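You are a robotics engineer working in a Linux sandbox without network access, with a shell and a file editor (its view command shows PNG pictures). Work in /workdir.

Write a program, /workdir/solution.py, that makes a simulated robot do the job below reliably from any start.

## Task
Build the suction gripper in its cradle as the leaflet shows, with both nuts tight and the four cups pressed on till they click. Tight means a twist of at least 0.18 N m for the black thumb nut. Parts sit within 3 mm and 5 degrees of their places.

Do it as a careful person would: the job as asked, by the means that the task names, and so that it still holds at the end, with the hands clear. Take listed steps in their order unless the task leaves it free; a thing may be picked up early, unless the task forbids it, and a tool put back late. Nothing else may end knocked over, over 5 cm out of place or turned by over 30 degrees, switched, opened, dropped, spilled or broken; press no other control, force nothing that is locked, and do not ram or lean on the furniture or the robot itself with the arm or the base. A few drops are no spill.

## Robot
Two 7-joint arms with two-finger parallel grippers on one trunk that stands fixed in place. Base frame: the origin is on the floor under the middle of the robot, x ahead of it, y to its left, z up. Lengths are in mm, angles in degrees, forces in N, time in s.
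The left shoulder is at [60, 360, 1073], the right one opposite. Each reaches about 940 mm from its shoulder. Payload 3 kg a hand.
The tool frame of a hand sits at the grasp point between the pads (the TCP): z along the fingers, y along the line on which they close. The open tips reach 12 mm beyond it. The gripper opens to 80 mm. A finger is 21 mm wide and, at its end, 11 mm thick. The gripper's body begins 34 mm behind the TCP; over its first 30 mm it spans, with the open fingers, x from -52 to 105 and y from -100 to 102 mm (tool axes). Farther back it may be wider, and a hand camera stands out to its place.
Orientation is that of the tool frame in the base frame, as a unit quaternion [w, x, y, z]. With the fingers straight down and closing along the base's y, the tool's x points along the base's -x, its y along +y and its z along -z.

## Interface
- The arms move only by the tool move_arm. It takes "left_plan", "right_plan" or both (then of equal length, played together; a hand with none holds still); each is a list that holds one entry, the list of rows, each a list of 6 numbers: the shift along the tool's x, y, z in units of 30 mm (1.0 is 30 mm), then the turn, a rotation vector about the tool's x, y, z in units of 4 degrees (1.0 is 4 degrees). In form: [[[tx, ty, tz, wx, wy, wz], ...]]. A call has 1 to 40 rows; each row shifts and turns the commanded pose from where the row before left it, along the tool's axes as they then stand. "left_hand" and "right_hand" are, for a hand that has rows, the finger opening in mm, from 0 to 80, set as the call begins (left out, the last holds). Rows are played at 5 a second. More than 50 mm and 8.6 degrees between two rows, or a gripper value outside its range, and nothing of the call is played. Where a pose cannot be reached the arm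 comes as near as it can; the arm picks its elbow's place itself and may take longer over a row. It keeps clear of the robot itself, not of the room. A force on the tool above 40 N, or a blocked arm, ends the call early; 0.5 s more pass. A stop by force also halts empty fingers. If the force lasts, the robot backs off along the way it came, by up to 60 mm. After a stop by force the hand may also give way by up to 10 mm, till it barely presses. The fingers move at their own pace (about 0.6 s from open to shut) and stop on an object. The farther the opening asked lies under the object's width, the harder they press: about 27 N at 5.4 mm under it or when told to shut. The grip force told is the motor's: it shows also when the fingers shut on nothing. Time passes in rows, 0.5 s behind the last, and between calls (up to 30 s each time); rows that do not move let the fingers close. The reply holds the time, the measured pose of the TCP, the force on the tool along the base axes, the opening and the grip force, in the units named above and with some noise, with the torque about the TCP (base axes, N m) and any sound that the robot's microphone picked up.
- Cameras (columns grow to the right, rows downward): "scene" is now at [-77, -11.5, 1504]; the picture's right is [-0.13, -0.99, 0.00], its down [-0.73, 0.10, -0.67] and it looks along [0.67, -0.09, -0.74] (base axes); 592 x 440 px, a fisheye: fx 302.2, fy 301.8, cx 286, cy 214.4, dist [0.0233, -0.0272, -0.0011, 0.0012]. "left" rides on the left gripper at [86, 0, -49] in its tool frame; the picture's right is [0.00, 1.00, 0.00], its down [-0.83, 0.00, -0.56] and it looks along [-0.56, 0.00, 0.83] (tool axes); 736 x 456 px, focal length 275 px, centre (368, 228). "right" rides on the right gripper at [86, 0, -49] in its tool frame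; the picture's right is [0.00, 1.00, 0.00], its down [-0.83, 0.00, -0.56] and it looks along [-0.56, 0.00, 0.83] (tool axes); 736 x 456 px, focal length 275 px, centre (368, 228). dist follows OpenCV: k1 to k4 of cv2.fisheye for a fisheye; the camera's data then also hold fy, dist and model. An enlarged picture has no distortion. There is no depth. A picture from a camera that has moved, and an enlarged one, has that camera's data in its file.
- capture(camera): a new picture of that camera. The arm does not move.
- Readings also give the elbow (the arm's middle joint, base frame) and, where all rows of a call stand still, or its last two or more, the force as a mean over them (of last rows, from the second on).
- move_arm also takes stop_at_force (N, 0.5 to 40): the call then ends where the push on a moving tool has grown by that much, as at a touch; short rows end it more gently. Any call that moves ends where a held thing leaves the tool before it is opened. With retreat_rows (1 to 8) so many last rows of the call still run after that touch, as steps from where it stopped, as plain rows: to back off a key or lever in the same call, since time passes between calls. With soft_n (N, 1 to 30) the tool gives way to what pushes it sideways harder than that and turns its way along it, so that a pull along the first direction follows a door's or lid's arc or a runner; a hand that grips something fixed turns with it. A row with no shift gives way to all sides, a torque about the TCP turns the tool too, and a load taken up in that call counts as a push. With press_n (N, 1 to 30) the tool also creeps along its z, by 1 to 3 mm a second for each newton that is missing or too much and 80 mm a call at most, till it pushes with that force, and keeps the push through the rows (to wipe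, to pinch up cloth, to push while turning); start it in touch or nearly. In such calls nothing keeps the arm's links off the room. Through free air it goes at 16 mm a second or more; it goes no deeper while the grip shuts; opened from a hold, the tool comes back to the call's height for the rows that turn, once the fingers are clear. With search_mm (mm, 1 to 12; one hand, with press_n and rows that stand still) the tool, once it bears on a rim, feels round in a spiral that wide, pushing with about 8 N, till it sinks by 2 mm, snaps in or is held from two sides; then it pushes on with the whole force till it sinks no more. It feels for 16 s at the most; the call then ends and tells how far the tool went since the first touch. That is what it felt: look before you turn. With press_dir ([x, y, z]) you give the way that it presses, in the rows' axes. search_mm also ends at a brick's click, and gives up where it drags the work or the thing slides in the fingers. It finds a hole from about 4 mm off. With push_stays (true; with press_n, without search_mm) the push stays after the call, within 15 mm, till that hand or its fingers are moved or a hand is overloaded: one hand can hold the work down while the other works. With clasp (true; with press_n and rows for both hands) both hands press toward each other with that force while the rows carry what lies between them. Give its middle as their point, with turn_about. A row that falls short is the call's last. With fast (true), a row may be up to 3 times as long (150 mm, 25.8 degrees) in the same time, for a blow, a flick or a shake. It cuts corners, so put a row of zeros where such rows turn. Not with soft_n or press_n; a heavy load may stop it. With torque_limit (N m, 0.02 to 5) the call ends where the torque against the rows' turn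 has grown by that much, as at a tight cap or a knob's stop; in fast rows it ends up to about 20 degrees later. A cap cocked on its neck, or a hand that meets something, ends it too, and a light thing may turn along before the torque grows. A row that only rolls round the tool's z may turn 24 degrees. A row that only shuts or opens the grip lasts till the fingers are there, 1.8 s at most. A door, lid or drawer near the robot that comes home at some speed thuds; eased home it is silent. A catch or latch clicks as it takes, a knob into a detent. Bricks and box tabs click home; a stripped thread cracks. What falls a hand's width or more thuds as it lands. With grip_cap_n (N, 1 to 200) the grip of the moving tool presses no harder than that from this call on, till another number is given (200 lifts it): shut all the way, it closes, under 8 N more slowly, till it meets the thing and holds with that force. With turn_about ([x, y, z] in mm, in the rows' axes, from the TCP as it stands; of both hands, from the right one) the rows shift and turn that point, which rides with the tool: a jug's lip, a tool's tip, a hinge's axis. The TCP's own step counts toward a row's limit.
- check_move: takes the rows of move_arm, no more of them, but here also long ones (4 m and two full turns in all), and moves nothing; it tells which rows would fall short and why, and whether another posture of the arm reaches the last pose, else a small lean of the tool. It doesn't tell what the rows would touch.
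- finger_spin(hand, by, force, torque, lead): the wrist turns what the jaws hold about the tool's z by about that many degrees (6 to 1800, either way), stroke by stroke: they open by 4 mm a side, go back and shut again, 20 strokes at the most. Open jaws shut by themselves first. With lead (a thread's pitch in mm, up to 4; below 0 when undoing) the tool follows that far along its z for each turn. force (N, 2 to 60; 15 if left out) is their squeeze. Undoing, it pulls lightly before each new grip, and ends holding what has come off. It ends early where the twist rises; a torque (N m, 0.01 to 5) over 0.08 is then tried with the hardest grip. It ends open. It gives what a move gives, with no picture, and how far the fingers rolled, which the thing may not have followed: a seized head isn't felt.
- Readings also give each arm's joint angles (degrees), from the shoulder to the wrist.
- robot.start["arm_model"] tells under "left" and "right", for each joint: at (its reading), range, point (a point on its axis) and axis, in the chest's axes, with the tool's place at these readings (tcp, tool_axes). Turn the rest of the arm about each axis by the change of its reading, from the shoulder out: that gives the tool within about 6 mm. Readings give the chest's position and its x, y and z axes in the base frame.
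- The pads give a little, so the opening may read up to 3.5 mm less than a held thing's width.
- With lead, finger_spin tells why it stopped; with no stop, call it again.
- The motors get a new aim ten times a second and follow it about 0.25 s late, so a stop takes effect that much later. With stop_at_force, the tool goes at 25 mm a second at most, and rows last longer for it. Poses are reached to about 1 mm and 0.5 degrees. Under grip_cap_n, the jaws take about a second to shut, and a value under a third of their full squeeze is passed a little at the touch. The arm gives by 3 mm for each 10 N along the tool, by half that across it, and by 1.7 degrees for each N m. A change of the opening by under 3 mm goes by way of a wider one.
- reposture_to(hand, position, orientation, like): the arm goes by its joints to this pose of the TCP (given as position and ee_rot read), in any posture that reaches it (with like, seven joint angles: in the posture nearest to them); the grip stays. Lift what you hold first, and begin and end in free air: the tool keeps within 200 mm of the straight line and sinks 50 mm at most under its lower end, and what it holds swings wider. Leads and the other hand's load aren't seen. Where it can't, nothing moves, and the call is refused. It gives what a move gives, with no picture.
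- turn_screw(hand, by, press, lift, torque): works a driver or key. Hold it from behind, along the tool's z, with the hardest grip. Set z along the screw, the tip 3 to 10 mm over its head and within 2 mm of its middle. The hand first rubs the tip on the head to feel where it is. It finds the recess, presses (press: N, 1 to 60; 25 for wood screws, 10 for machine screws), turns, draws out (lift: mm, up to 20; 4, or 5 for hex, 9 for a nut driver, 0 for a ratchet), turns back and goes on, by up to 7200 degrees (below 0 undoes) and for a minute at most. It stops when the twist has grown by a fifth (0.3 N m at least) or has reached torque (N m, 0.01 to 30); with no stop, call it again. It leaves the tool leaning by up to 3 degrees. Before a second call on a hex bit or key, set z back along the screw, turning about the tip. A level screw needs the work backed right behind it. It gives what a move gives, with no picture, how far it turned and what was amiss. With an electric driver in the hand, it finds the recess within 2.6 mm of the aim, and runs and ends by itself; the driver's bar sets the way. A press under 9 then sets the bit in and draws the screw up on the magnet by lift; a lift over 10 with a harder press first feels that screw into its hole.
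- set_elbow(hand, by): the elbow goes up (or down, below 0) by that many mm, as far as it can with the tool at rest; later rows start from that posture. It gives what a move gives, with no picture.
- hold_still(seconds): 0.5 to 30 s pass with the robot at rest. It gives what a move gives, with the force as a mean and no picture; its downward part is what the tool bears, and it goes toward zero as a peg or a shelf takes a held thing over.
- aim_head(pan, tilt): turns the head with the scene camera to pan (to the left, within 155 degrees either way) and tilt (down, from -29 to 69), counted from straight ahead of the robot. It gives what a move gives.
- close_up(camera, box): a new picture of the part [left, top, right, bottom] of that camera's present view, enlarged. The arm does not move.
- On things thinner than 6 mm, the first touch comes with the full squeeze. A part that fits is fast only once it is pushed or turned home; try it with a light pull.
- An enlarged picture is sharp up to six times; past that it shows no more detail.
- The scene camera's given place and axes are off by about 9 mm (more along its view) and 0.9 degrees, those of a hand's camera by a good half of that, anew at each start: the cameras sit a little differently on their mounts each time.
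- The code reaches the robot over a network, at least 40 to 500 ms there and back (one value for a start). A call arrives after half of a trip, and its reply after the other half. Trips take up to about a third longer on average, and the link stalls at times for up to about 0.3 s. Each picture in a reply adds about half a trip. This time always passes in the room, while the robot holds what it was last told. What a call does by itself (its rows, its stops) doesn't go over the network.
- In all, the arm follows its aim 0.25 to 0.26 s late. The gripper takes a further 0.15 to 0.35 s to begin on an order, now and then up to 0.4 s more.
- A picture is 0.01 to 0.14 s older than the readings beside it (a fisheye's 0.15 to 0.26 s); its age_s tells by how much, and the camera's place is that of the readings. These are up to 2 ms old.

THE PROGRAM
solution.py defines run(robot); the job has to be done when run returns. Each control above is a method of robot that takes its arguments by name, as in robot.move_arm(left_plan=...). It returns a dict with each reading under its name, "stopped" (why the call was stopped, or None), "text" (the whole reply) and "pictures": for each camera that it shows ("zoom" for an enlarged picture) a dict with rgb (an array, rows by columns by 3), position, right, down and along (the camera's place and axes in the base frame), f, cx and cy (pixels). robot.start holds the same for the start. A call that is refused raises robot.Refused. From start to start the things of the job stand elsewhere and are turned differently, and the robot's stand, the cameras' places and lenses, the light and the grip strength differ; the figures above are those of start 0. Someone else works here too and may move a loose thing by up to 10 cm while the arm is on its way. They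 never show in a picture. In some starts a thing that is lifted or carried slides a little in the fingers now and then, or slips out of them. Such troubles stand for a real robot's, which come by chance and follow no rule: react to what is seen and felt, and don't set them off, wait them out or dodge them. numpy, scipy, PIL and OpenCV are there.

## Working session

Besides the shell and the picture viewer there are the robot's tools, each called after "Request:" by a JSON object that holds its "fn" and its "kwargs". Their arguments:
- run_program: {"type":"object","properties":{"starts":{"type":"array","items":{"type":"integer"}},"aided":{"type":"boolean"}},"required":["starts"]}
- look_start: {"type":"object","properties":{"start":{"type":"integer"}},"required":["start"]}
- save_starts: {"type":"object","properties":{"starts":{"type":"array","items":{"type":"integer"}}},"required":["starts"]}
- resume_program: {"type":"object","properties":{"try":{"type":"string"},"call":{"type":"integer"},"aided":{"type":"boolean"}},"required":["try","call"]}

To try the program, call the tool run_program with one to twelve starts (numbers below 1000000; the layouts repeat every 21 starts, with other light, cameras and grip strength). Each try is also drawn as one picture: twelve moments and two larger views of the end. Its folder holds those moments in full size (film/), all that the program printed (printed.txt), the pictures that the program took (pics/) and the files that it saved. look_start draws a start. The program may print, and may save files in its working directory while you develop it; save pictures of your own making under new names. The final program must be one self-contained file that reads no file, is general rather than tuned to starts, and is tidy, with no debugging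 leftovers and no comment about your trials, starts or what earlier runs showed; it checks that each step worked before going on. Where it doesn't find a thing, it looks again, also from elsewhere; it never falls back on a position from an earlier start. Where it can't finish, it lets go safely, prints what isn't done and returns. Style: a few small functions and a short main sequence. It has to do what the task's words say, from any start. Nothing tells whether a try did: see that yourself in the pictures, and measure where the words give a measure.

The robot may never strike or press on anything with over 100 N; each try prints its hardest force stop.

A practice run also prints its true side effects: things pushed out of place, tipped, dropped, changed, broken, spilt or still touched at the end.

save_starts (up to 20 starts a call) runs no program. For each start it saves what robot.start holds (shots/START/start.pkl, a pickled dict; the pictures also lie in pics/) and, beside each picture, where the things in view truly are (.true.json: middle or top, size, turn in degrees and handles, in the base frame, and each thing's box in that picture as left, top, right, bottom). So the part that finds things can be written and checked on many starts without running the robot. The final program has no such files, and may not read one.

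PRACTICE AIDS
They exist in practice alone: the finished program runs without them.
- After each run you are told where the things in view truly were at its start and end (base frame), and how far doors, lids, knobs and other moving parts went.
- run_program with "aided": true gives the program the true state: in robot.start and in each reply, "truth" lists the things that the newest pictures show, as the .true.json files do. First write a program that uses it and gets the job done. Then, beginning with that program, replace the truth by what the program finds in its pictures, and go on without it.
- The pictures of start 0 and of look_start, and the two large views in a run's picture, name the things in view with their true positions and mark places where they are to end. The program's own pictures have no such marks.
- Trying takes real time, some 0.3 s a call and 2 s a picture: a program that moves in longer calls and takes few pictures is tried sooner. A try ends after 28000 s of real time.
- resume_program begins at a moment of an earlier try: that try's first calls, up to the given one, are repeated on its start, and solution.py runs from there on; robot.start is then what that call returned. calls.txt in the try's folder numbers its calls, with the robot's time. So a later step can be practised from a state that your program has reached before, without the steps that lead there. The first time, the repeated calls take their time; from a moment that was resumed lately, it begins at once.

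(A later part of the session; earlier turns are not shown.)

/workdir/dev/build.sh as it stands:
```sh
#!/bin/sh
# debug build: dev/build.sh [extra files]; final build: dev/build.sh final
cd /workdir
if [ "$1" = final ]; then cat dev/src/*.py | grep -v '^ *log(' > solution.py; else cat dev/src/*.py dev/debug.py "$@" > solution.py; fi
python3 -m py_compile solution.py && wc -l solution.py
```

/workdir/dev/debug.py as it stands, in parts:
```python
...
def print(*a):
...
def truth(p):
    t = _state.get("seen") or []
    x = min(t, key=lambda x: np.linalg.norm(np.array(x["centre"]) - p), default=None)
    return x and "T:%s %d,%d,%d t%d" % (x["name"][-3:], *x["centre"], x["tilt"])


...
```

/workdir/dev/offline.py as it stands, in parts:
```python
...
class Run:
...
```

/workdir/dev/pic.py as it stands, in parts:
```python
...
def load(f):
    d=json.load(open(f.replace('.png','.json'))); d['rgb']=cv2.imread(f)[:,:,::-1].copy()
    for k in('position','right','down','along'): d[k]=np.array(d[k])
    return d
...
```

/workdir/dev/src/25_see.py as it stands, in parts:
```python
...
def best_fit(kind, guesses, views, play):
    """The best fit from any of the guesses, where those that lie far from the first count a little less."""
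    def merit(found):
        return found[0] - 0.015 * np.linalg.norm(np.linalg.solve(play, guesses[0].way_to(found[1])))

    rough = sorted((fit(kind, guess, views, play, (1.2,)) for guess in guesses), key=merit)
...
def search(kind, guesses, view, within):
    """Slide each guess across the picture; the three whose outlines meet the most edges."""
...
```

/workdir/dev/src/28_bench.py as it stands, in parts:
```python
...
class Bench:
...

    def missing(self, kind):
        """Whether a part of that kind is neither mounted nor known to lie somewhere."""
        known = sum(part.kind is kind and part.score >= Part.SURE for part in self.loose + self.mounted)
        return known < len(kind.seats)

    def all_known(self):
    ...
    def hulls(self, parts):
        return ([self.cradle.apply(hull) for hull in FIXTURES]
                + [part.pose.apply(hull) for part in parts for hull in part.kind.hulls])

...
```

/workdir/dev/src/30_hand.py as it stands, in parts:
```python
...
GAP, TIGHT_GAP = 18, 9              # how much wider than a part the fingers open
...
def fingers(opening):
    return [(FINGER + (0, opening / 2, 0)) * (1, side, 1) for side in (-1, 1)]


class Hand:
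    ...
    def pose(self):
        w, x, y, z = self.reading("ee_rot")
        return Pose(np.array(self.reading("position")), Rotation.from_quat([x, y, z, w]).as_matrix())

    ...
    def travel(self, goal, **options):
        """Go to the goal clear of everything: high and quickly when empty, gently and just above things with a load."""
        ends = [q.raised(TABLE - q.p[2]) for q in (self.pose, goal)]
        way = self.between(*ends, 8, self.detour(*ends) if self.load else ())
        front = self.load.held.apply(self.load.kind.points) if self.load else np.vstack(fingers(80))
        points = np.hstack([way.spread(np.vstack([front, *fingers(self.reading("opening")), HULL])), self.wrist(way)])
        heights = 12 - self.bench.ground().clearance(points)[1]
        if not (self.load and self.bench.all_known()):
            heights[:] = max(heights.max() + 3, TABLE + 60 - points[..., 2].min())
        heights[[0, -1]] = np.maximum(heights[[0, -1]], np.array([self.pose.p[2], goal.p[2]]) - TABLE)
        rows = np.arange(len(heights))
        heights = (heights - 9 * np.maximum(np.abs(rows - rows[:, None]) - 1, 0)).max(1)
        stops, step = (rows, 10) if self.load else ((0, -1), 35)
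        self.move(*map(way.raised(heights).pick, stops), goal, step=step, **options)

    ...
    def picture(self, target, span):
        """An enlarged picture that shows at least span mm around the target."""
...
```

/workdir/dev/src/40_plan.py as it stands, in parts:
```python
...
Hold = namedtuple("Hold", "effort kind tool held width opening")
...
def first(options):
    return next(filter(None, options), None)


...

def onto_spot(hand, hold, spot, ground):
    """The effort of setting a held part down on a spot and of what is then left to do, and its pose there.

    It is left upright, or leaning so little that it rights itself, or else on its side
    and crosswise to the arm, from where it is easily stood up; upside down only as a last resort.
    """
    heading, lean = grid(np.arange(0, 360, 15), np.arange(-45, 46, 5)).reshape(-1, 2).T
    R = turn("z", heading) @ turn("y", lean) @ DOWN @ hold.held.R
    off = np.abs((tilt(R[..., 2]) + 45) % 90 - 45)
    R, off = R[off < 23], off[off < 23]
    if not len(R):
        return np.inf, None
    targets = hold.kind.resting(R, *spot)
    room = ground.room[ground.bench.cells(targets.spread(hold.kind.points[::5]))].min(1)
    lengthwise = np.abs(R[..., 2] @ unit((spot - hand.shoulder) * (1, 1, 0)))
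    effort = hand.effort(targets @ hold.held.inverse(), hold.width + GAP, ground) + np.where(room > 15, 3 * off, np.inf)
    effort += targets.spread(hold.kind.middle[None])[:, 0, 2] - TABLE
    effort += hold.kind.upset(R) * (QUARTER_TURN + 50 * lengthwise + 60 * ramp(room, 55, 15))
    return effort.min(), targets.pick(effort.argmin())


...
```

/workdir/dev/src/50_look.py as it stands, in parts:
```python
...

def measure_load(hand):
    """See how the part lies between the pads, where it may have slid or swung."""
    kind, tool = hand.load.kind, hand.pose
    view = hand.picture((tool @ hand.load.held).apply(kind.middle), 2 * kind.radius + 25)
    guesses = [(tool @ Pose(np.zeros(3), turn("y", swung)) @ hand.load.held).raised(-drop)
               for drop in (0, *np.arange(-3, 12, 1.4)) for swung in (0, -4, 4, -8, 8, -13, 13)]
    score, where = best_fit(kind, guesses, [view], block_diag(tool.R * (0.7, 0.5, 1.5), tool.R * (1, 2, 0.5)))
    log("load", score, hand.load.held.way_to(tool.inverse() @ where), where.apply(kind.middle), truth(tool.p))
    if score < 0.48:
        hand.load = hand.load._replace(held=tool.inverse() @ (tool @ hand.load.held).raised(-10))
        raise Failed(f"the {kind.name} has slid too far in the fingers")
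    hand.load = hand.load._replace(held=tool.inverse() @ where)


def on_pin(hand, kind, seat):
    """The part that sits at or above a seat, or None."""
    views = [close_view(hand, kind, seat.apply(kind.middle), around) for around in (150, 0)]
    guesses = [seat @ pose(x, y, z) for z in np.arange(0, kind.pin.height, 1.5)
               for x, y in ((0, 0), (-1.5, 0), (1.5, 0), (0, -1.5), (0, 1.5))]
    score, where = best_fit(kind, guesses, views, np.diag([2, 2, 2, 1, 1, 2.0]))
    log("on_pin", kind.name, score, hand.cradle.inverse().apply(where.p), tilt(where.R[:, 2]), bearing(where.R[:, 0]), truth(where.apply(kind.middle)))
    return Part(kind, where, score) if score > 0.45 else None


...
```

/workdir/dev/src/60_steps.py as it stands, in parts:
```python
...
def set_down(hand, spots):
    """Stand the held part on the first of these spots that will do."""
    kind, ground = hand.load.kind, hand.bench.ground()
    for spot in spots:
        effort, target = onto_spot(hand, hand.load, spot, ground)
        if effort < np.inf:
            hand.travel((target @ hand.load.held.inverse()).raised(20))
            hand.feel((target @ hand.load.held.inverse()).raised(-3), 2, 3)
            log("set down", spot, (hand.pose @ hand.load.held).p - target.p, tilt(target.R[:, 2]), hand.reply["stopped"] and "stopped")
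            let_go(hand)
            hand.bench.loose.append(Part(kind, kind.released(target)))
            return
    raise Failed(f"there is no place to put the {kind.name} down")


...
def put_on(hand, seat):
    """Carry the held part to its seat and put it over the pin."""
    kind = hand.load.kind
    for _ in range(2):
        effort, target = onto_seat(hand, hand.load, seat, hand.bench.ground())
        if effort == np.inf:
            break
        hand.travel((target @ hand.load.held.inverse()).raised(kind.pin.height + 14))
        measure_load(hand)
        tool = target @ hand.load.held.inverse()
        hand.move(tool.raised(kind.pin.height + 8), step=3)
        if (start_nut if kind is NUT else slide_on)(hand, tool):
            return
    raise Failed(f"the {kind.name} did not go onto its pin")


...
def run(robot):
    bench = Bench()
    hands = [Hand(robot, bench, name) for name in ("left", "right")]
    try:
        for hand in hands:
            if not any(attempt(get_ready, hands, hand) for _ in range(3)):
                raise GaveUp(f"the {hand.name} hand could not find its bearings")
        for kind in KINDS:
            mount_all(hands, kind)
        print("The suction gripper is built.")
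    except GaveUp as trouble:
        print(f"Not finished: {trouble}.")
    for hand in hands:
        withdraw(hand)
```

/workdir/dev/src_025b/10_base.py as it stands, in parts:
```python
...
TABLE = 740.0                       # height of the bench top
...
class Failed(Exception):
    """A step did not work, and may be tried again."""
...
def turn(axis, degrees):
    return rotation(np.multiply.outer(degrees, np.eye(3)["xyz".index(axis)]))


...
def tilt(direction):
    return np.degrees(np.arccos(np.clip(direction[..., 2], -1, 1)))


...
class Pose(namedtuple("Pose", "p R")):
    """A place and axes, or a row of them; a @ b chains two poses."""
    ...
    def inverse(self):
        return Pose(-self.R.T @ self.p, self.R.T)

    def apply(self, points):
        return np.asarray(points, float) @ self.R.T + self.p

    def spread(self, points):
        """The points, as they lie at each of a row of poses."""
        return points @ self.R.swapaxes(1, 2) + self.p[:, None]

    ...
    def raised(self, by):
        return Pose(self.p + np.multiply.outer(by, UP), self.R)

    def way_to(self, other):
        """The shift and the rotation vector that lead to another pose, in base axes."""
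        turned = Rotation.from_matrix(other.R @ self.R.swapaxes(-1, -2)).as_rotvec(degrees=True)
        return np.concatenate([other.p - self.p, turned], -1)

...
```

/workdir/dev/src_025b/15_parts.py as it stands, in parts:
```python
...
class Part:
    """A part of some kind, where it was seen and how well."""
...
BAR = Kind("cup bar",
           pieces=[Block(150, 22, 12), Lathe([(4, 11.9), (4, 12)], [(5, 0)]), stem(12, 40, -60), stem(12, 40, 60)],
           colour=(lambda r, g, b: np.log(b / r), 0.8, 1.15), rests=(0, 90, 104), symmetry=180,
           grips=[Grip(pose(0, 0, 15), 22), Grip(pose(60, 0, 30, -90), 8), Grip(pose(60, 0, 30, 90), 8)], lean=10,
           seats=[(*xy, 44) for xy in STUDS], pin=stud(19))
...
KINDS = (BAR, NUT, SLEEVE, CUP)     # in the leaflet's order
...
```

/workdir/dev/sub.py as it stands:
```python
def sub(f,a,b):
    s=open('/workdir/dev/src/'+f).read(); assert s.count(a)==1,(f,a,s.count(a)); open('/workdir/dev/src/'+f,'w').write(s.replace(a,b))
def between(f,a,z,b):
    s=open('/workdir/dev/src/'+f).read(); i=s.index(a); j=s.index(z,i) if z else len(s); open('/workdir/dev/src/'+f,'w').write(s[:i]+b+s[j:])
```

```bash
cd /workdir && cat dev/exp/chaos.py; python3 - <<'E'
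exec(open('dev/sub.py').read())
sub('25_see.py','''        return found[0] - 0.015 * np.linalg.norm(np.linalg.solve(play, guesses[0].way_to(found[1])))
''','''        return found[0] - 0.015 * min(np.linalg.norm(np.linalg.solve(play, guesses[0].way_to(found[1]))), 6)
''')
between('50_look.py','def measure_load','    score, where = best_fit(kind, guesses, [view], block_diag','''def measure_load(hand):
    """See how the part lies between the pads, where it may have slid or swung."""
    kind, tool = hand.load.kind, hand.pose
    view = hand.picture((tool @ hand.load.held).apply(kind.middle), 2 * kind.radius + 25)
    slips = ([Pose(np.zeros(3), turn("y", swung)) for swung in (0, -4, 4, -8, 8, -13, 13)]
             + [pose(aside, 0, 0) for aside in (-2, 2, -4, 4, -6, 6)])
    guesses = [(tool @ slip @ hand.load.held).raised(-drop) for drop in (0, *np.arange(-3, 17, 1.4)) for slip in slips]
''')
E
cat > dev/loadtest.py <<'E'
# replay measure_load: dev/loadtest.py half RUNGLOB
exec(open('/workdir/dev/offline.py').read())
import re,os
class Rob: pass
out=[]
for d in sorted(glob.glob('/workdir/runs/'+sys.argv[2]))[int(sys.argv[1])::2]:
    R_=Run(os.path.basename(d))
    for l in open(d+'/log.txt'):
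        m=re.search(r'p(\d+) .* load ([\d.]+) \[(.*?)\] \[(.*?)\]',l)
        if not m: continue
        v=R_.view(int(m[1]),plain=True); h=Rob(); h.pose=v.tcp; h.picture=lambda *a:v
        h.load=Hold(0,v.kind,None,v.held,0,0); got=[]
        log=lambda *a:got.append(a); truth=lambda p:None; t0=time.time()
        try: measure_load(h)
        except Failed: pass
        _,s,way,mid,_=got[0]; c=np.array(m[4].split(),float)
        T=min(v.m['truth'] or [],key=lambda t:np.linalg.norm(t['centre']-mid)+99*(v.kind.name not in t['name']),default=None)
        e=mid-T['centre'] if T else np.zeros(3)
        if v.kind is BAR and False: pass
        flag=np.linalg.norm(mid-c)>.6 or np.linalg.norm(e[:2])>1.8 or abs(e[2])>3
        if flag or len(sys.argv)>3: print(d[-7:],m[1],v.kind.name[-3:],m[2],'->%.2f'%s,way.round(1),'d',(mid-c).round(1),'err',e.round(1),'%.1fs'%(time.time()-t0),flush=True)
E
export OMP_NUM_THREADS=1; time (python3 dev/loadtest.py 0 '02[4-6]_*' > /tmp/l0.txt & python3 dev/loadtest.py 1 '02[4-6]_*' > /tmp/l1.txt; wait); cat /tmp/l0.txt /tmp/l1.txt | head -50
```

```text
_rng = np.random.default_rng()
_travel, _play = Hand.travel, Hand.play
_chaos = dict(armed=False, n=0)
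LIMIT = 3600


def _trav(self, goal, **o):
    _chaos["armed"] = bool(self.load) and np.linalg.norm(goal.p - self.pose.p) > 70 and _rng.random() < 0.4 and _chaos["n"] < 7
    try:
        return _travel(self, goal, **o)
    finally:
        _chaos["armed"] = False


def _pl(self, rows, opening=None, **o):
    if _chaos["armed"]:
        _chaos["armed"] = False
        _chaos["n"] += 1
        k = _rng.integers(3, len(rows) - 2)
        _play(self, rows[:k])
        log("CHAOS drop", self.load.kind.name, k, len(rows), self.cradle.inverse().apply((self.pose @ self.load.held).p))
        _play(self, [STILL] * 2, opening=min(80, self.reading("opening") + 8))
    return _play(self, rows, opening, **o)


Hand.travel, Hand.play = _trav, _pl
start68 71 bar 0.65 ->0.68 [ 1.3  0.2  0.2 -0.2 -0.3  0.2] d [-0.5 -0.2  0.9] err [-0.8  0.1 -0.6] 2.5s
start72 83 eve 0.67 ->0.72 [-1.9 -0.1 -0.2  0.   0.8 -0. ] d [ 0.5 -1.9 -1.2] err [ 0.4 -2.2 -0.9] 1.2s
start74 65 bar 0.58 ->0.65 [ 1.4 -0.2  0.1  0.1  0.1 -0.1] d [-0.8 -0.1  0.3] err [-0.5 -0.7 -0.8] 3.0s
start78 101 eve 0.83 ->0.86 [-1.9 -0.   0.5  0.   0.2 -0. ] d [ 0.6 -1.9 -0.3] err [ 0.5 -1.8 -0.1] 1.2s
start80 67 bar 0.73 ->0.76 [ 1.4  0.2 -0.6  0.   0.3 -0.1] d [-0.5  0.   0.5] err [-0.6 -0.2  0.8] 2.8s
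start80 99 bar 0.67 ->0.76 [ 1.5  0.  -0.4  0.  -0.1  0.1] d [-1.2  0.2  0.8] err [-0.7  0.3  0.8] 2.5s
start90 65 bar 0.70 ->0.72 [ 1.1 -0.1  3.6 -0.  -0.3  0.1] d [-1.2  0.   0.4] err [-0.7 -0.2  0.9] 3.0s
start90 119 eve 0.83 ->0.87 [-1.8 -0.   0.1 -0.   0.4  0. ] d [ 1.6 -0.8 -0.1] err [ 1.6 -1.3  0. ] 1.0s
start83 178 cup 0.45 ->0.45 [-0.2 -0.  -1.5  0.3  0.3 -0. ] d [-0. -0. -0.] err [-2.7  1.7 -0.3] 1.9s
start87 111 bar 0.73 ->0.76 [ 1.2 -0.2 -0.8  0.  -0.2 -0. ] d [-1.1 -0.   0.4] err [-0.4  0.   0.3] 2.5s
start89 77 bar 0.64 ->0.65 [ 1.5  0.4  0.7 -0.2  0.4  0. ] d [-0.2  0.1  0.7] err [-1.2  0.4 -0.6] 2.6s
start89 136 eve 0.87 ->0.89 [-1.6  0.2  2.3  0.   0.3 -0. ] d [ 1.  -1.  -0.9] err [ 1.6 -1.  -2.2] 1.1s
start89 150 eve 0.86 ->0.89 [-1.7  0.   1.   0.1  0.  -0. ] d [ 0.6  1.2 -0.8] err [1.  1.2 0.1] 1.0s
tart101 85 nut 0.71 ->0.75 [-2.   0.  -0.   0.2 -0.6  0. ] d [ 1.1 -1.5 -1.1] err [ 0.3 -1.2 -0.1] 1.1s
start95 89 eve 0.61 ->0.79 [ 2.1  0.2 12.7  0.  -0.1  0. ] d [  0.3   2.2 -16. ] err [ 0.3 -2.   0.1] 0.9s
start95 90 eve 0.58 ->0.68 [-4.1  0.1  2.4 -0.1  0.  -0. ] d [ 0.1 -4.  -2.6] err [ 0.6 -7.1 11.7] 0.8s
start97 67 bar 0.59 ->0.61 [ 1.4 -0.1 -0.1 -0.1  0.1 -0.3] d [-0.8  0.   0.8] err [-1.4  0.1  1.1] 2.0s
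real	5m24.192s
user	10m30.203s
sys	0m1.086s
```

```bash
cd /workdir && python3 - <<'E'
exec(open('dev/sub.py').read())
sub('25_see.py','''        return found[0] - 0.015 * min(np.linalg.norm(np.linalg.solve(play, guesses[0].way_to(found[1]))), 6)
''','''        return found[0] - 0.015 * np.linalg.norm(np.linalg.solve(play, guesses[0].way_to(found[1])))
''')
between('50_look.py','def measure_load','def on_pin','''def measure_load(hand):
    """See how the part lies between the pads, where it may have slid or swung; it must not hang by its edge."""
    kind, tool, held = hand.load.kind, hand.pose, hand.load.held
    view = hand.picture((tool @ held).apply(kind.middle), 2 * kind.radius + 25)
    near = [(tool @ Pose(np.zeros(3), turn("y", swung)) @ held).raised(-drop)
            for drop in (0, *np.arange(-3, 8, 1.4)) for swung in (0, -4, 4, -8, 8, -13, 13)]
    far = [(tool @ pose(aside, 0, 0) @ held).raised(-drop)
           for drop in (12, *np.arange(8, 17, 1.2)) for aside in (0, -3, 3, -6, 6)]
    score, where = best_fit(kind, near, [view], block_diag(tool.R * (0.7, 0.5, 1.5), tool.R * (1, 2, 0.5)))
    slid = best_fit(kind, far, [view], block_diag(tool.R * (4, 0.5, 4), tool.R * (1, 4, 0.5)))[0]
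    log("load", score, held.way_to(tool.inverse() @ where), where.apply(kind.middle), truth(tool.p), slid)
    if score < max(slid, 0.48):
        hand.load = hand.load._replace(held=tool.inverse() @ far[0])
        raise Failed(f"the {kind.name} has slid too far in the fingers")
    hand.load = hand.load._replace(held=tool.inverse() @ where)


''')
E
sed -i 's/_,s,way,mid,_=got\[0\]/_,s,way,mid,_,slid=got[0]/; s/flag=np.linalg.norm(mid-c)>.6/flag=slid>s-.2 or np.linalg.norm(mid-c)>.6/; s/->%.2f.%s,/->%.2f far %.2f'"'"'%(s,slid),/' dev/loadtest.py
export OMP_NUM_THREADS=1; time (python3 dev/loadtest.py 0 '02[4-6]_*' > /tmp/l0.txt & python3 dev/loadtest.py 1 '02[4-6]_*' > /tmp/l1.txt; wait); cat /tmp/l0.txt /tmp/l1.txt | awk '{print $3, $5, $7, $1, $2, substr($5,3)-$7}' | sort -k6 -n | awk '{printf "%s | ", $0} NR%3==0{print ""}' | head -24;  cat /tmp/l0.txt /tmp/l1.txt | wc -l
```

```text
eve ->0.61 0.80 start95 89 -0.19 | eve ->0.58 0.66 start95 90 -0.08 | cup ->0.76 0.77 start72 125 -0.01 | 
bar ->0.70 0.60 start90 65 0.1 | cup ->0.45 0.34 start83 178 0.11 | bar ->0.65 0.48 start70 83 0.17 | 
cup ->0.59 0.41 start89 174 0.18 | eve ->0.84 0.66 start71 101 0.18 | 8
real	2m49.324s
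user	5m29.345s
sys	0m0.682s
```

```bash
cd /workdir && python3 - <<'E'
exec(open('dev/sub.py').read())
between('50_look.py','    slid = best_fit(kind, far','def on_pin','''    slid, hanging = best_fit(kind, far, [view], block_diag(tool.R * (4, 0.5, 4), tool.R * (1, 4, 0.5)))
    log("load", score, held.way_to(tool.inverse() @ where), where.apply(kind.middle), truth(tool.p), slid)
    hand.load = hand.load._replace(held=tool.inverse() @ (hanging if slid > score else where))
    if score < max(slid, 0.48):
        raise Failed(f"the {kind.name} has slid too far in the fingers")


''')
sub('40_plan.py','def onto_spot(hand, hold, spot, ground):','def onto_spot(hand, hold, spot, ground, touch=0):')
sub('40_plan.py','''    effort = hand.effort(targets @ hold.held.inverse(), hold.width + GAP, ground) + np.where(room > 15, 3 * off, np.inf)
    effort += targets.spread(hold.kind.middle[None])[:, 0, 2] - TABLE
''','''    effort = hand.effort(targets @ hold.held.inverse(), hold.width + GAP, ground, touch)
    effort += np.where(room > 15, 3 * off, np.inf) + targets.spread(hold.kind.middle[None])[:, 0, 2] - TABLE
''')
sub('60_steps.py','''    """Stand the held part on the first of these spots that will do."""
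    kind, ground = hand.load.kind, hand.bench.ground()
    for spot in spots:
        effort, target = onto_spot(hand, hand.load, spot, ground)
''','''    """Stand the held part on the first of these spots that will do, if need be with the fingertips touching first."""
    kind, ground = hand.load.kind, hand.bench.ground()
    for touch, spot in product((0, 5, 12), spots):
        effort, target = onto_spot(hand, hand.load, spot, ground, touch)
''')
sub('60_steps.py','raised(kind.pin.height + 14))','raised(kind.pin.height + 17))')
sub('30_hand.py','heights = 12 - self.bench','heights = 16 - self.bench')
sub('28_bench.py','''    def missing(self, kind):''','''    def to_do(self, kind):
        return len(kind.seats) - sum(part.kind is kind for part in self.mounted)

    def missing(self, kind):''')
sub('28_bench.py','''        known = sum(part.kind is kind and part.score >= Part.SURE for part in self.loose + self.mounted)
        return known < len(kind.seats)
''','''        return sum(part.kind is kind and part.score >= Part.SURE for part in self.loose) < self.to_do(kind)
''')
sub('60_steps.py','''        print(f"Not finished: {trouble}.")
''','''        rest = ", ".join(f"{bench.to_do(kind)} x {kind.name}" for kind in KINDS if bench.to_do(kind))
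        print(f"Not finished: {trouble}. Not yet mounted: {rest}.")
''')
E
cat > dev/exp/slide.py <<'E'


_rng = np.random.default_rng()
_grasp = grasp
LIMIT = 3600


def grasp(hand, part, hold):
    if part.middle[2] < 780 and _rng.random() < 0.55:
        top = (hold.tool @ hold.held).apply(part.kind.hulls[0])[:, 2].max() - hold.tool.apply(np.vstack(fingers(hold.width)))[:, 2].min()
        s = _rng.uniform(2, max(top - 2, 2.1)) if part.tilt < 15 and tilt(-hold.tool.R[:, 2]) < 21 else _rng.uniform(1, 3)
        a = _rng.uniform(-0.35, 0.35) * s
        log("CHAOS slide", part.kind.name, s, a, "of", top)
        hold = hold._replace(tool=(hold.tool @ pose(-a, 0, 0)).raised(s))
    return _grasp(hand, part, hold)
E
grep -n "raised(50)\|raised(38)\|raised(45)\|raised(20)" dev/src/*.py; dev/build.sh dev/exp/slide.py; grep -n "on_pin" runs/026_start9[0-4]/log.txt | awk '{print $(NF-12), $(NF-11), $(NF-10), $(NF-9)}' | head -3
```

```text
dev/src/60_steps.py:7:    hand.travel(hold.tool.raised(50), opening=hold.opening)
dev/src/60_steps.py:9:    hand.move(hold.tool.raised(38), step=8)
dev/src/60_steps.py:27:    hand.move(hand.pose.raised(45), step=10)
dev/src/60_steps.py:36:            hand.travel((target @ hand.load.held.inverse()).raised(20))
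1535 solution.py
u119] on_pin cup bar
cup bar 0.60 [
u127] on_pin thumb nut
```

Request:
{"fn": "run_program", "kwargs": {"starts": [102,103,104,105,106,107], "aided": true}}

```text
start 102: the program ran to its end; ended at 2269 s after 590 calls; force stops 0; side effects: none; picture: runs/027_start102/film.png
truly, at the start (base frame, mm): cup bar middle [730.0, 425.0, 760.0], turned 24.0 degrees; white sleeve middle [863.0, 205.0, 749.0], turned -85.0 degrees; white sleeve middle [595.0, 211.0, 749.0], turned -141.0 degrees; cup bar middle [681.0, -158.0, 760.0], turned 140.0 degrees; white sleeve middle [621.0, 158.0, 749.0], turned 105.0 degrees; white sleeve middle [754.0, 235.0, 749.0], turned -91.0 degrees; black thumb nut middle [588.0, 86.0, 748.0], turned 90.0 degrees; orange suction cup middle [742.0, -200.0, 756.0], turned 127.0 degrees; orange suction cup middle [844.0, -92.0, 756.0], turned -62.0 degrees; black thumb nut middle [699.0, -265.0, 748.0], turned 88.0 degrees; orange suction cup middle [631.0, -313.0, 756.0], turned 151.0 degrees; orange suction cup middle [921.0, -287.0, 756.0], turned 134.0 degrees; gripper beam middle [749.0, 47.0, 775.0], turned -90.0 degrees
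truly, at the end (base frame, mm): cup bar middle [750.0, 126.0, 804.0], turned 89.0 degrees; white sleeve middle [810.0, -31.0, 805.0], turned -53.0 degrees; white sleeve middle [691.0, 126.0, 805.0], turned -141.0 degrees; cup bar middle [749.0, -30.0, 804.0], turned 89.0 degrees; white sleeve middle [689.0, -29.0, 805.0], turned 174.0 degrees; white sleeve middle [810.0, 124.0, 805.0], turned -61.0 degrees; black thumb nut middle [749.0, 126.0, 804.0], turned 34.0 degrees; orange suction cup middle [690.0, 126.0, 830.0], turned 156.0 degrees; orange suction cup middle [689.0, -29.0, 830.0], turned -153.0 degrees; black thumb nut middle [749.0, -30.0, 804.0], turned 78.0 degrees; orange suction cup middle [809.0, -31.0, 830.0], turned 135.0 degrees; orange suction cup middle [810.0, 125.0, 830.0], turned -151.0 degrees
2263 c589 p189 [w1668 r1403 u212] The suction gripper is built.

start 103: the program ran to its end; ended at 1828 s after 506 calls; force stops 0; side effects: none; picture: runs/027_start103/film.png
truly, at the start (base frame, mm): cup bar middle [790.0, 277.0, 760.0], turned 94.0 degrees; white sleeve middle [620.0, 340.0, 749.0], turned -76.0 degrees; white sleeve middle [700.0, 364.0, 749.0], turned -29.0 degrees; cup bar middle [642.0, -329.0, 760.0], turned -112.0 degrees; white sleeve middle [697.0, 424.0, 749.0], turned -42.0 degrees; white sleeve middle [594.0, 286.0, 749.0], turned 151.0 degrees; black thumb nut middle [651.0, 248.0, 748.0], turned -30.0 degrees; orange suction cup middle [789.0, -32.0, 764.0], turned 42.0 degrees; orange suction cup middle [564.0, -50.0, 756.0], turned -116.0 degrees; black thumb nut middle [584.0, -222.0, 748.0], turned 180.0 degrees; orange suction cup middle [612.0, -4.0, 756.0], turned -85.0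 degrees; orange suction cup middle [901.0, -120.0, 756.0], turned -83.0 degrees; gripper beam middle [714.0, 83.0, 775.0], turned -90.0 degrees
truly, at the end (base frame, mm): cup bar middle [714.0, 160.0, 804.0], turned -90.0 degrees; white sleeve middle [654.0, 5.0, 805.0], turned -107.0 degrees; white sleeve middle [774.0, 160.0, 805.0], turned -41.0 degrees; cup bar middle [714.0, 4.0, 804.0], turned -91.0 degrees; white sleeve middle [773.0, 3.0, 805.0], turned -57.0 degrees; white sleeve middle [655.0, 160.0, 805.0], turned 142.0 degrees; black thumb nut middle [714.0, 160.0, 804.0], turned -53.0 degrees; orange suction cup middle [774.0, 3.0, 830.0], turned 42.0 degrees; orange suction cup middle [654.0, 5.0, 830.0], turned -117.0 degrees; black thumb nut middle [713.0, 4.0, 804.0], turned 174.0 degrees; orange suction cup middle [654.0, 160.0, 830.0], turned -41.0 degrees; orange suction cup middle [774.0, 160.0, 830.0], turned -113.0 degrees
1822 c505 p160 [w1356 r1158 u157] The suction gripper is built.

start 104: the program ran to its end; ended at 2040 s after 558 calls; force stops 0; side effects: none; picture: runs/027_start104/film.png
truly, at the start (base frame, mm): cup bar middle [629.0, 149.0, 760.0], turned -107.0 degrees; white sleeve middle [575.0, -157.0, 749.0], turned 144.0 degrees; white sleeve middle [772.0, 354.0, 749.0], turned -55.0 degrees; cup bar middle [868.0, -228.0, 760.0], turned 41.0 degrees; white sleeve middle [570.0, -35.0, 749.0], turned 168.0 degrees; white sleeve middle [811.0, 116.0, 749.0], turned 168.0 degrees; black thumb nut middle [600.0, 273.0, 748.0], turned 20.0 degrees; orange suction cup middle [564.0, -343.0, 756.0], turned 74.0 degrees; orange suction cup middle [782.0, -473.0, 756.0], turned -26.0 degrees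; black thumb nut middle [552.0, 12.0, 748.0], turned -2.0 degrees; orange suction cup middle [685.0, -257.0, 756.0], turned 28.0 degrees; orange suction cup middle [680.0, -420.0, 756.0], turned 27.0 degrees; gripper beam middle [714.0, -59.0, 775.0], turned -90.0 degrees
truly, at the end (base frame, mm): cup bar middle [714.0, 19.0, 804.0], turned -91.0 degrees; white sleeve middle [654.0, -136.0, 805.0], turned -170.0 degrees; white sleeve middle [774.0, 18.0, 805.0], turned -84.0 degrees; cup bar middle [713.0, -137.0, 804.0], turned 88.0 degrees; white sleeve middle [654.0, 20.0, 805.0], turned -177.0 degrees; white sleeve middle [774.0, -138.0, 805.0], turned 159.0 degrees; black thumb nut middle [714.0, -137.0, 804.0], turned -39.0 degrees; orange suction cup middle [773.0, -138.0, 830.0], turned 90.0 degrees; orange suction cup middle [774.0, 18.0, 830.0], turned 4.0 degrees; black thumb nut middle [714.0, 19.0, 804.0], turned -56.0 degrees; orange suction cup middle [653.0, -135.0, 830.0], turned 28.0 degrees; orange suction cup middle [654.0, 20.0, 830.0], turned 58.0 degrees
2033 c557 p183 [w1553 r1287 u214] The suction gripper is built.

start 105: the program ran to its end; ended at 2185 s after 594 calls; force stops 0; side effects: none; picture: runs/027_start105/film.png
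truly, at the start (base frame, mm): cup bar middle [674.0, 289.0, 760.0], turned -48.0 degrees; white sleeve middle [596.0, 99.0, 749.0], turned -114.0 degrees; white sleeve middle [561.0, -239.0, 749.0], turned -101.0 degrees; cup bar middle [660.0, -579.0, 760.0], turned 169.0 degrees; white sleeve middle [844.0, -15.0, 749.0], turned -55.0 degrees; white sleeve middle [563.0, 14.0, 749.0], turned 140.0 degrees; black thumb nut middle [698.0, 34.0, 748.0], turned 146.0 degrees; orange suction cup middle [891.0, -335.0, 756.0], turned 157.0 degrees; orange suction cup middle [624.0, -388.0, 756.0], turned 30.0 degrees; black thumb nut middle [673.0, -308.0, 748.0], turned -85.0 degrees; orange suction cup middle [601.0, -481.0, 756.0], turned -65.0 degrees; orange suction cup middle [709.0, -336.0, 753.0], turned 9.0 degrees; gripper beam middle [714.0, -129.0, 775.0], turned -90.0 degrees
truly, at the end (base frame, mm): cup bar middle [714.0, -52.0, 804.0], turned 90.0 degrees; white sleeve middle [775.0, -52.0, 805.0], turned -127.0 degrees; white sleeve middle [654.0, -207.0, 805.0], turned -55.0 degrees; cup bar middle [713.0, -208.0, 804.0], turned 89.0 degrees; white sleeve middle [654.0, -53.0, 805.0], turned -175.0 degrees; white sleeve middle [774.0, -209.0, 805.0], turned 98.0 degrees; black thumb nut middle [714.0, -52.0, 804.0], turned 121.0 degrees; orange suction cup middle [774.0, -52.0, 830.0], turned -114.0 degrees; orange suction cup middle [773.0, -209.0, 830.0], turned 48.0 degrees; black thumb nut middle [714.0, -208.0, 804.0], turned -108.0 degrees; orange suction cup middle [654.0, -52.0, 830.0], turned -20.0 degrees; orange suction cup middle [653.0, -207.0, 830.0], turned 80.0 degrees
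2178 c593 p196 [w1619 r1366 u203] The suction gripper is built.

start 106: the program ran to its end; ended at 1974 s after 508 calls; force stops 0; side effects: none; picture: runs/027_start106/film.png
truly, at the start (base frame, mm): cup bar middle [654.0, 284.0, 760.0], turned -33.0 degrees; white sleeve middle [756.0, 232.0, 749.0], turned -132.0 degrees; white sleeve middle [789.0, 335.0, 757.0], turned 117.0 degrees; cup bar middle [680.0, -96.0, 760.0], turned -89.0 degrees; white sleeve middle [599.0, 34.0, 749.0], turned 48.0 degrees; white sleeve middle [633.0, 437.0, 749.0], turned 156.0 degrees; black thumb nut middle [612.0, 333.0, 748.0], turned -168.0 degrees; orange suction cup middle [875.0, -304.0, 756.0], turned 3.0 degrees; orange suction cup middle [885.0, -171.0, 756.0], turned -5.0 degrees; black thumb nut middle [623.0, -230.0, 748.0], turned -65.0 degrees; orange suction cup middle [702.0, -305.0, 756.0], turned -87.0 degrees; orange suction cup middle [855.0, -89.0, 756.0], turned -85.0 degrees; gripper beam middle [714.0, 83.0, 775.0], turned -90.0 degrees
truly, at the end (base frame, mm): cup bar middle [714.0, 160.0, 804.0], turned 91.0 degrees; white sleeve middle [774.0, 5.0, 805.0], turned -117.0 degrees; white sleeve middle [774.0, 161.0, 805.0], turned 57.0 degrees; cup bar middle [715.0, 5.0, 804.0], turned 90.0 degrees; white sleeve middle [655.0, 4.0, 805.0], turned -11.0 degrees; white sleeve middle [654.0, 160.0, 805.0], turned 128.0 degrees; black thumb nut middle [713.0, 161.0, 804.0], turned 137.0 degrees; orange suction cup middle [774.0, 161.0, 830.0], turned 87.0 degrees; orange suction cup middle [775.0, 5.0, 830.0], turned 55.0 degrees; black thumb nut middle [714.0, 5.0, 804.0], turned -76.0 degrees; orange suction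 cup middle [655.0, 5.0, 830.0], turned -56.0 degrees; orange suction cup middle [654.0, 160.0, 830.0], turned -42.0 degrees
1967 c507 p166 [w1457 r1243 u166] The suction gripper is built.

start 107: the program ran to its end; ended at 2496 s after 643 calls; force stops 0; side effects: none; picture: runs/027_start107/film.png
truly, at the start (base frame, mm): cup bar middle [643.0, 253.0, 760.0], turned -147.0 degrees; white sleeve middle [599.0, 43.0, 749.0], turned 121.0 degrees; white sleeve middle [785.0, 205.0, 757.0], turned -133.0 degrees; cup bar middle [649.0, -239.0, 760.0], turned -83.0 degrees; white sleeve middle [600.0, 194.0, 749.0], turned -91.0 degrees; white sleeve middle [828.0, 194.0, 757.0], turned 147.0 degrees; black thumb nut middle [620.0, 87.0, 748.0], turned -55.0 degrees; orange suction cup middle [561.0, -366.0, 756.0], turned 87.0 degrees; orange suction cup middle [561.0, -111.0, 756.0], turned -90.0 degrees; black thumb nut middle [718.0, -465.0, 748.0], turned 86.0 degrees; orange suction cup middle [842.0, -229.0, 756.0], turned -161.0 degrees; orange suction cup middle [675.0, -405.0, 756.0], turned 78.0 degrees; gripper beam middle [714.0, -59.0, 775.0], turned -90.0 degrees
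truly, at the end (base frame, mm): cup bar middle [714.0, 19.0, 804.0], turned -91.0 degrees; white sleeve middle [772.0, -137.0, 805.0], turned 180.0 degrees; white sleeve middle [653.0, -136.0, 805.0], turned -148.0 degrees; cup bar middle [712.0, -137.0, 804.0], turned -90.0 degrees; white sleeve middle [654.0, 19.0, 805.0], turned -106.0 degrees; white sleeve middle [774.0, 18.0, 805.0], turned 163.0 degrees; black thumb nut middle [714.0, 19.0, 804.0], turned -83.0 degrees; orange suction cup middle [654.0, 20.0, 830.0], turned 116.0 degrees; orange suction cup middle [652.0, -136.0, 830.0], turned -134.0 degrees; orange suction cup middle [774.0, 18.0, 830.0], turned -131.0 degrees; orange suction cup middle [772.0, -138.0, 830.0], turned 92.0 degrees
2489 c642 p212 [w1743 r1506 u199] The suction gripper is built.
```

```bash
cd /workdir && python3 - <<'E'
import glob,re,numpy as np
for f in sorted(glob.glob('runs/027_*/log.txt')):
    out=[];cur=None
    print('==',f[9:17])
    for l in open(f):
        t=l[l.find(']')+2:].strip()
        if t.startswith('PLAN'):
            if cur and 'S' in cur[0]: print(' '.join(cur))
            cur=['']
        elif cur is None: continue
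        elif t.startswith('CHAOS'):
            m=re.search(r'slide (.*?) ([\d.]+) (-?[\d.]+)',t); cur[0]='S %s %.1f %.1f:'%(m[1][-3:],float(m[2]),float(m[3]))
        elif t.startswith('load'):
            m=re.search(r'load ([\d.]+) \[(.*?)\] \[(.*?)\] .* ([\d.]+)$',t); w=np.array(m[2].split(),float); cur.append('L%s/%s(%.1f,%.1f)'%(m[1][1:],m[4][1:],w[0],w[2]))
        elif t.startswith('felt'): cur.append('f%.0f'%float(t.split(']')[0].split()[-1].strip('[')))
        elif t.startswith('Trying'): cur.append('!'+t.split()[-1][:-1]+('FAR' if 'too far' in t else ''))
        elif t.startswith('set down'): cur.append('sd%.0f'%float(t.split(']')[1].split()[-1]))
        elif t.startswith('spin'): cur.append('T' if 'torque' in t else 's')
        elif t.startswith('on_pin'): cur.append('P'+re.search(r' ([\d.]+) \[',t)[1][1:])
        elif t.startswith('press'): cur.append('pr')
        elif t.startswith('pushed'): cur.append('pu')
    if cur and 'S' in cur[0]: print(' '.join(cur))
E
```

```text
== start102
S bar 2.3 -0.7: L.75/.46(0.2,1.3) f0 P.76
S nut 3.9 -0.3: L.77/.49(-0.2,2.2) f7 s s T P.74
S nut 4.1 0.1: L.79/.63(0.0,2.8) f6 s s T P.77
S eve 11.7 -3.0: L.63/.86(0.9,6.8) !fingersFAR sd0 P.32
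S eve 12.9 -4.4: L.60/.85(-0.1,1.4) !fingersFAR sd-0 P.32
S eve 12.3 -3.9: !fingers
S eve 3.1 1.1: L.84/.68(0.1,2.8) f-1 P.80
S eve 10.8 -1.0: L.48/.77(-0.1,-0.3) !fingersFAR sd1 P.31
S eve 10.8 2.5: L.65/.73(2.5,-0.6) !fingersFAR sd1 P.33
S cup 3.3 1.0: L.85/.51(0.5,2.8) f1 pr P.85
S cup 5.5 0.6: L.83/.62(1.0,4.3) f0 pr P.84
S cup 7.7 1.4: L.77/.88(0.4,6.8) !fingersFAR sd1 P.23
S cup 7.5 -2.1: L.67/.86(-0.4,4.5) !fingersFAR sd1 P.24
== start103
S cup 1.3 -0.3: sd1
S cup 6.8 -1.1: sd6
S bar 2.9 0.6: L.65/.53(0.1,2.6) f-0 P.66
S nut 2.5 0.6: L.78/.43(-0.1,2.2) f6 s s T P.81
S eve 4.2 -1.0: L.84/.69(-0.1,3.0) f1 P.79
S eve 8.9 0.1: L.78/.87(0.1,7.9) !fingersFAR sd0 P.31
S eve 10.0 3.5: L.45/.91(0.0,-0.2) !fingersFAR sd1 P.33
S eve 6.3 1.9: L.87/.86(1.2,6.5) f-0 P.78
S cup 10.6 -1.6: L.55/.87(1.8,7.5) !fingersFAR sd1 P.24
== start104
S bar 2.0 0.1: sd2
S bar 3.3 -0.8: L.62/.53(-0.4,3.6) f3 P.63
S bar 3.2 -0.4: L.68/.65(-0.3,3.6) f0 P.61
S nut 6.0 0.8: sd6
S nut 9.0 1.4: L.54/.81(0.1,-1.2) !fingersFAR sd1 P.24
S nut 4.3 0.9: L.75/.64(-1.0,5.5) L.77/.38(0.2,-0.1) !pin sd-1 P.24
S nut 4.2 -1.0: L.79/.53(0.1,3.0) f7 s s T P.83
S eve 7.4 -1.8: L.82/.86(-0.9,5.8) !fingersFAR sd0 P.30
S eve 11.7 -1.4: L.57/.78(0.0,7.5) !fingersFAR sd1 P.29
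S eve 2.2 0.2: !moved
S cup 6.3 -0.5: L.78/.79(-0.1,5.4) !fingersFAR sd1 P.21
S cup 2.5 -0.4: L.80/.45(-0.4,1.8) f1 pr P.82
S cup 4.6 -0.6: L.84/.72(-0.3,3.9) f0 pr P.83
== start105
S eve 1.2 0.4: sd1
S bar 5.2 -1.0: L.73/.67(-0.6,5.1) f7 P.69
S bar 5.4 -1.8: !fingers P.19
S nut 3.6 0.5: L.78/.57(0.1,4.0) f6 s s T P.81
S eve 3.9 0.9: L.79/.59(0.1,4.5) f-0 P.77
S eve 3.0 -0.6: L.91/.64(-0.1,2.6) f0 P.77
S eve 9.7 2.3: L.45/.83(0.1,7.2) !fingersFAR sd-1 P.33
S eve 12.8 -0.6: L.40/.82(-0.0,-1.8) !fingersFAR sd-0 P.31
S eve 9.7 -0.8: !moved
S cup 6.0 1.5: L.74/.76(0.0,6.5) !fingersFAR sd-1 P.28
S cup 9.6 -0.2: L.48/.80(0.4,1.4) !fingersFAR sd0 P.24
== start106
S bar 3.6 -0.5: L.80/.72(-0.0,3.5) f0 P.65
S bar 6.3 -1.2: L.76/.71(-1.7,6.1) f0 P.74
S nut 3.1 -1.1: L.73/.42(0.0,1.4) f7 s s T P.78
S eve 2.2 -0.3: L.88/.70(-0.4,2.0) f0 P.81
S eve 9.1 -1.5: L.81/.92(-0.0,7.2) !fingersFAR sd0 P.37
S eve 6.7 -0.9: !moved
S eve 2.9 -0.0: L.91/.86(-0.0,2.7) f0 P.82
S eve 2.5 0.4: L.88/.59(-0.1,1.9) f-0 P.77
S cup 3.6 0.3: L.79/.44(0.1,2.5) f1 pr P.82
S cup 11.5 0.6: L.36/.82(0.0,-0.4) !fingersFAR sd1 P.25
S cup 8.5 2.4: L.48/.91(3.8,6.5) !fingersFAR sd1 P.30
S cup 11.3 2.3: L.35/.89(-0.1,2.6) !fingersFAR sd1 P.31
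== start107
S bar 3.8 0.9: L.66/.45(-0.0,3.4) f-0 P.70
S bar 2.9 0.8: L.67/.47(-0.2,3.1) f-0 P.78
S nut 9.5 -2.4: L.79/.80(-0.1,6.9) !fingersFAR sd2 P.28
S eve 9.4 -2.6: L.74/.89(-1.0,7.0) !fingersFAR sd0 P.34
S eve 8.5 0.2: L.86/.88(0.0,7.5) !fingersFAR sd0 P.34
S eve 4.8 -0.7: L.88/.81(-0.1,4.0) f1 P.84
S eve 7.6 2.1: L.69/.86(4.9,5.8) !fingersFAR sd-0 P.31
S cup 10.6 -3.1: L.68/.85(-0.7,6.9) !fingersFAR sd1 P.23
S cup 8.0 -0.1: L.84/.86(0.5,6.9) !fingersFAR sd1 P.24
S cup 12.1 4.2: L.35/.83(-0.0,-0.6) !fingersFAR sd1 P.26
S cup 7.6 0.4: L.81/.84(0.1,6.1) !fingersFAR sd2 P.25
S cup 13.7 -4.8: L.50/.86(-3.8,6.7) !fingersFAR sd1 P.22
S cup 6.6 -0.8: L.75/.74(-0.2,4.4) f1 pr P.88
S cup 5.2 -1.1: L.83/.83(0.3,3.8) !fingersFAR sd1 P.28
S cup 14.5 -0.8: L.40/.85(0.1,0.2) !fingersFAR sd1 P.28
```

```bash
cd /workdir; for f in runs/019_*/log.txt runs/02[23467]_*/log.txt; do grep -B3 "left the fingers" $f 2>/dev/null | grep -v "^--" | grep "left the tool\|shut\|load \|felt\|left the fingers" | sed 's/\[w[0-9]* r[0-9]* u[0-9]*\]//; s/stopped in //; s/: the held thing left.*//; s/Trying again: the//; s/has left the fingers./\n/; s/\[.*//' | tr -s ' ' | tr '\n' '~' | sed "s/~~/\n/g" | sed "s|^|${f:5:12} |" | cut -c1-150; done | grep c[0-9]
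```

```text
019_start19/ 1051 c344 p129 thumb nut 
019_start2/l 1296 c371 p128 shut 36.30 22.60 ~1301 c372 p128 ! row 22 (right hand)~1301 c372 p128 cup 
019_start4/l  315 c112 p53 shut 14.50 22.20 ~ 319 c113 p53 ! row 18 (left hand)~ 319 c113 p53 sleeve 
019_start5/l 1384 c463 p136 shut 25.00 32.90 ~1388 c464 p136 ! row 16 (right hand)~1388 c464 p136 cup 
019_start5/l 2472 c753 p217 shut 36.70 33.00 ~2477 c754 p217 ! row 20 (right hand)~2477 c754 p217 cup 
019_start6/l 1148 c292 p100 shut 14.40 20.00 ~1154 c293 p100 ! row 25 (left hand)~1154 c293 p100 sleeve 
022_start50/  397 c113 p53 shut 27.00 27.30 ~ 404 c114 p53 ! row 32 (right hand)~ 404 c114 p53 thumb nut 
022_start53/  501 c151 p64 shut 21.20 30.60 ~ 504 c152 p64 ! row 14 (left hand)~ 504 c152 p64 cup bar 
023_start66/  526 c143 p62 shut 25.00 28.90 ~ 537 c145 p62 ! row 14 (right hand)~ 537 c145 p62 cup 
023_start66/  581 c156 p65 shut 13.80 28.80 ~ 584 c157 p65 ! row 10 (right hand)~ 584 c157 p65 sleeve 
023_start66/  753 c203 p78 shut 21.10 28.80 ~ 760 c204 p78 ! row 31 (left hand)~ 760 c204 p78 cup bar 
023_start66/  842 c225 p86 cup bar 
023_start66/  916 c242 p92 cup bar 
024_start70/  580 c156 p63 shut 14.40 22.80 ~ 586 c157 p63 ! row 22 (left hand)~ 586 c157 p63 sleeve 
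026_start90/  920 c224 p82 shut 26.30 37.50 ~ 923 c225 p82 ! row 14 (right hand)~ 923 c225 p82 thumb nut 
026_start96/  510 c140 p59 shut 7.40 35.20 ~ 513 c141 p59 ! row 8 (right hand)~ 513 c141 p59 cup bar 
027_start102 1413 c333 p114 sleeve 
027_start105  496 c145 p61 shut 21.00 32.40 ~ 501 c146 p61 ! row 22 (right hand)~ 501 c146 p61 cup bar 
027_start105  638 c191 p76 shut 21.40 31.90 ~ 640 c192 p76 ! row 9 (left hand)~ 640 c192 p76 cup bar 
```

```bash
cd /workdir && dev/build.sh && rm -rf dev/src_028 && cp -r dev/src dev/src_028
```

```text
1520 solution.py
```

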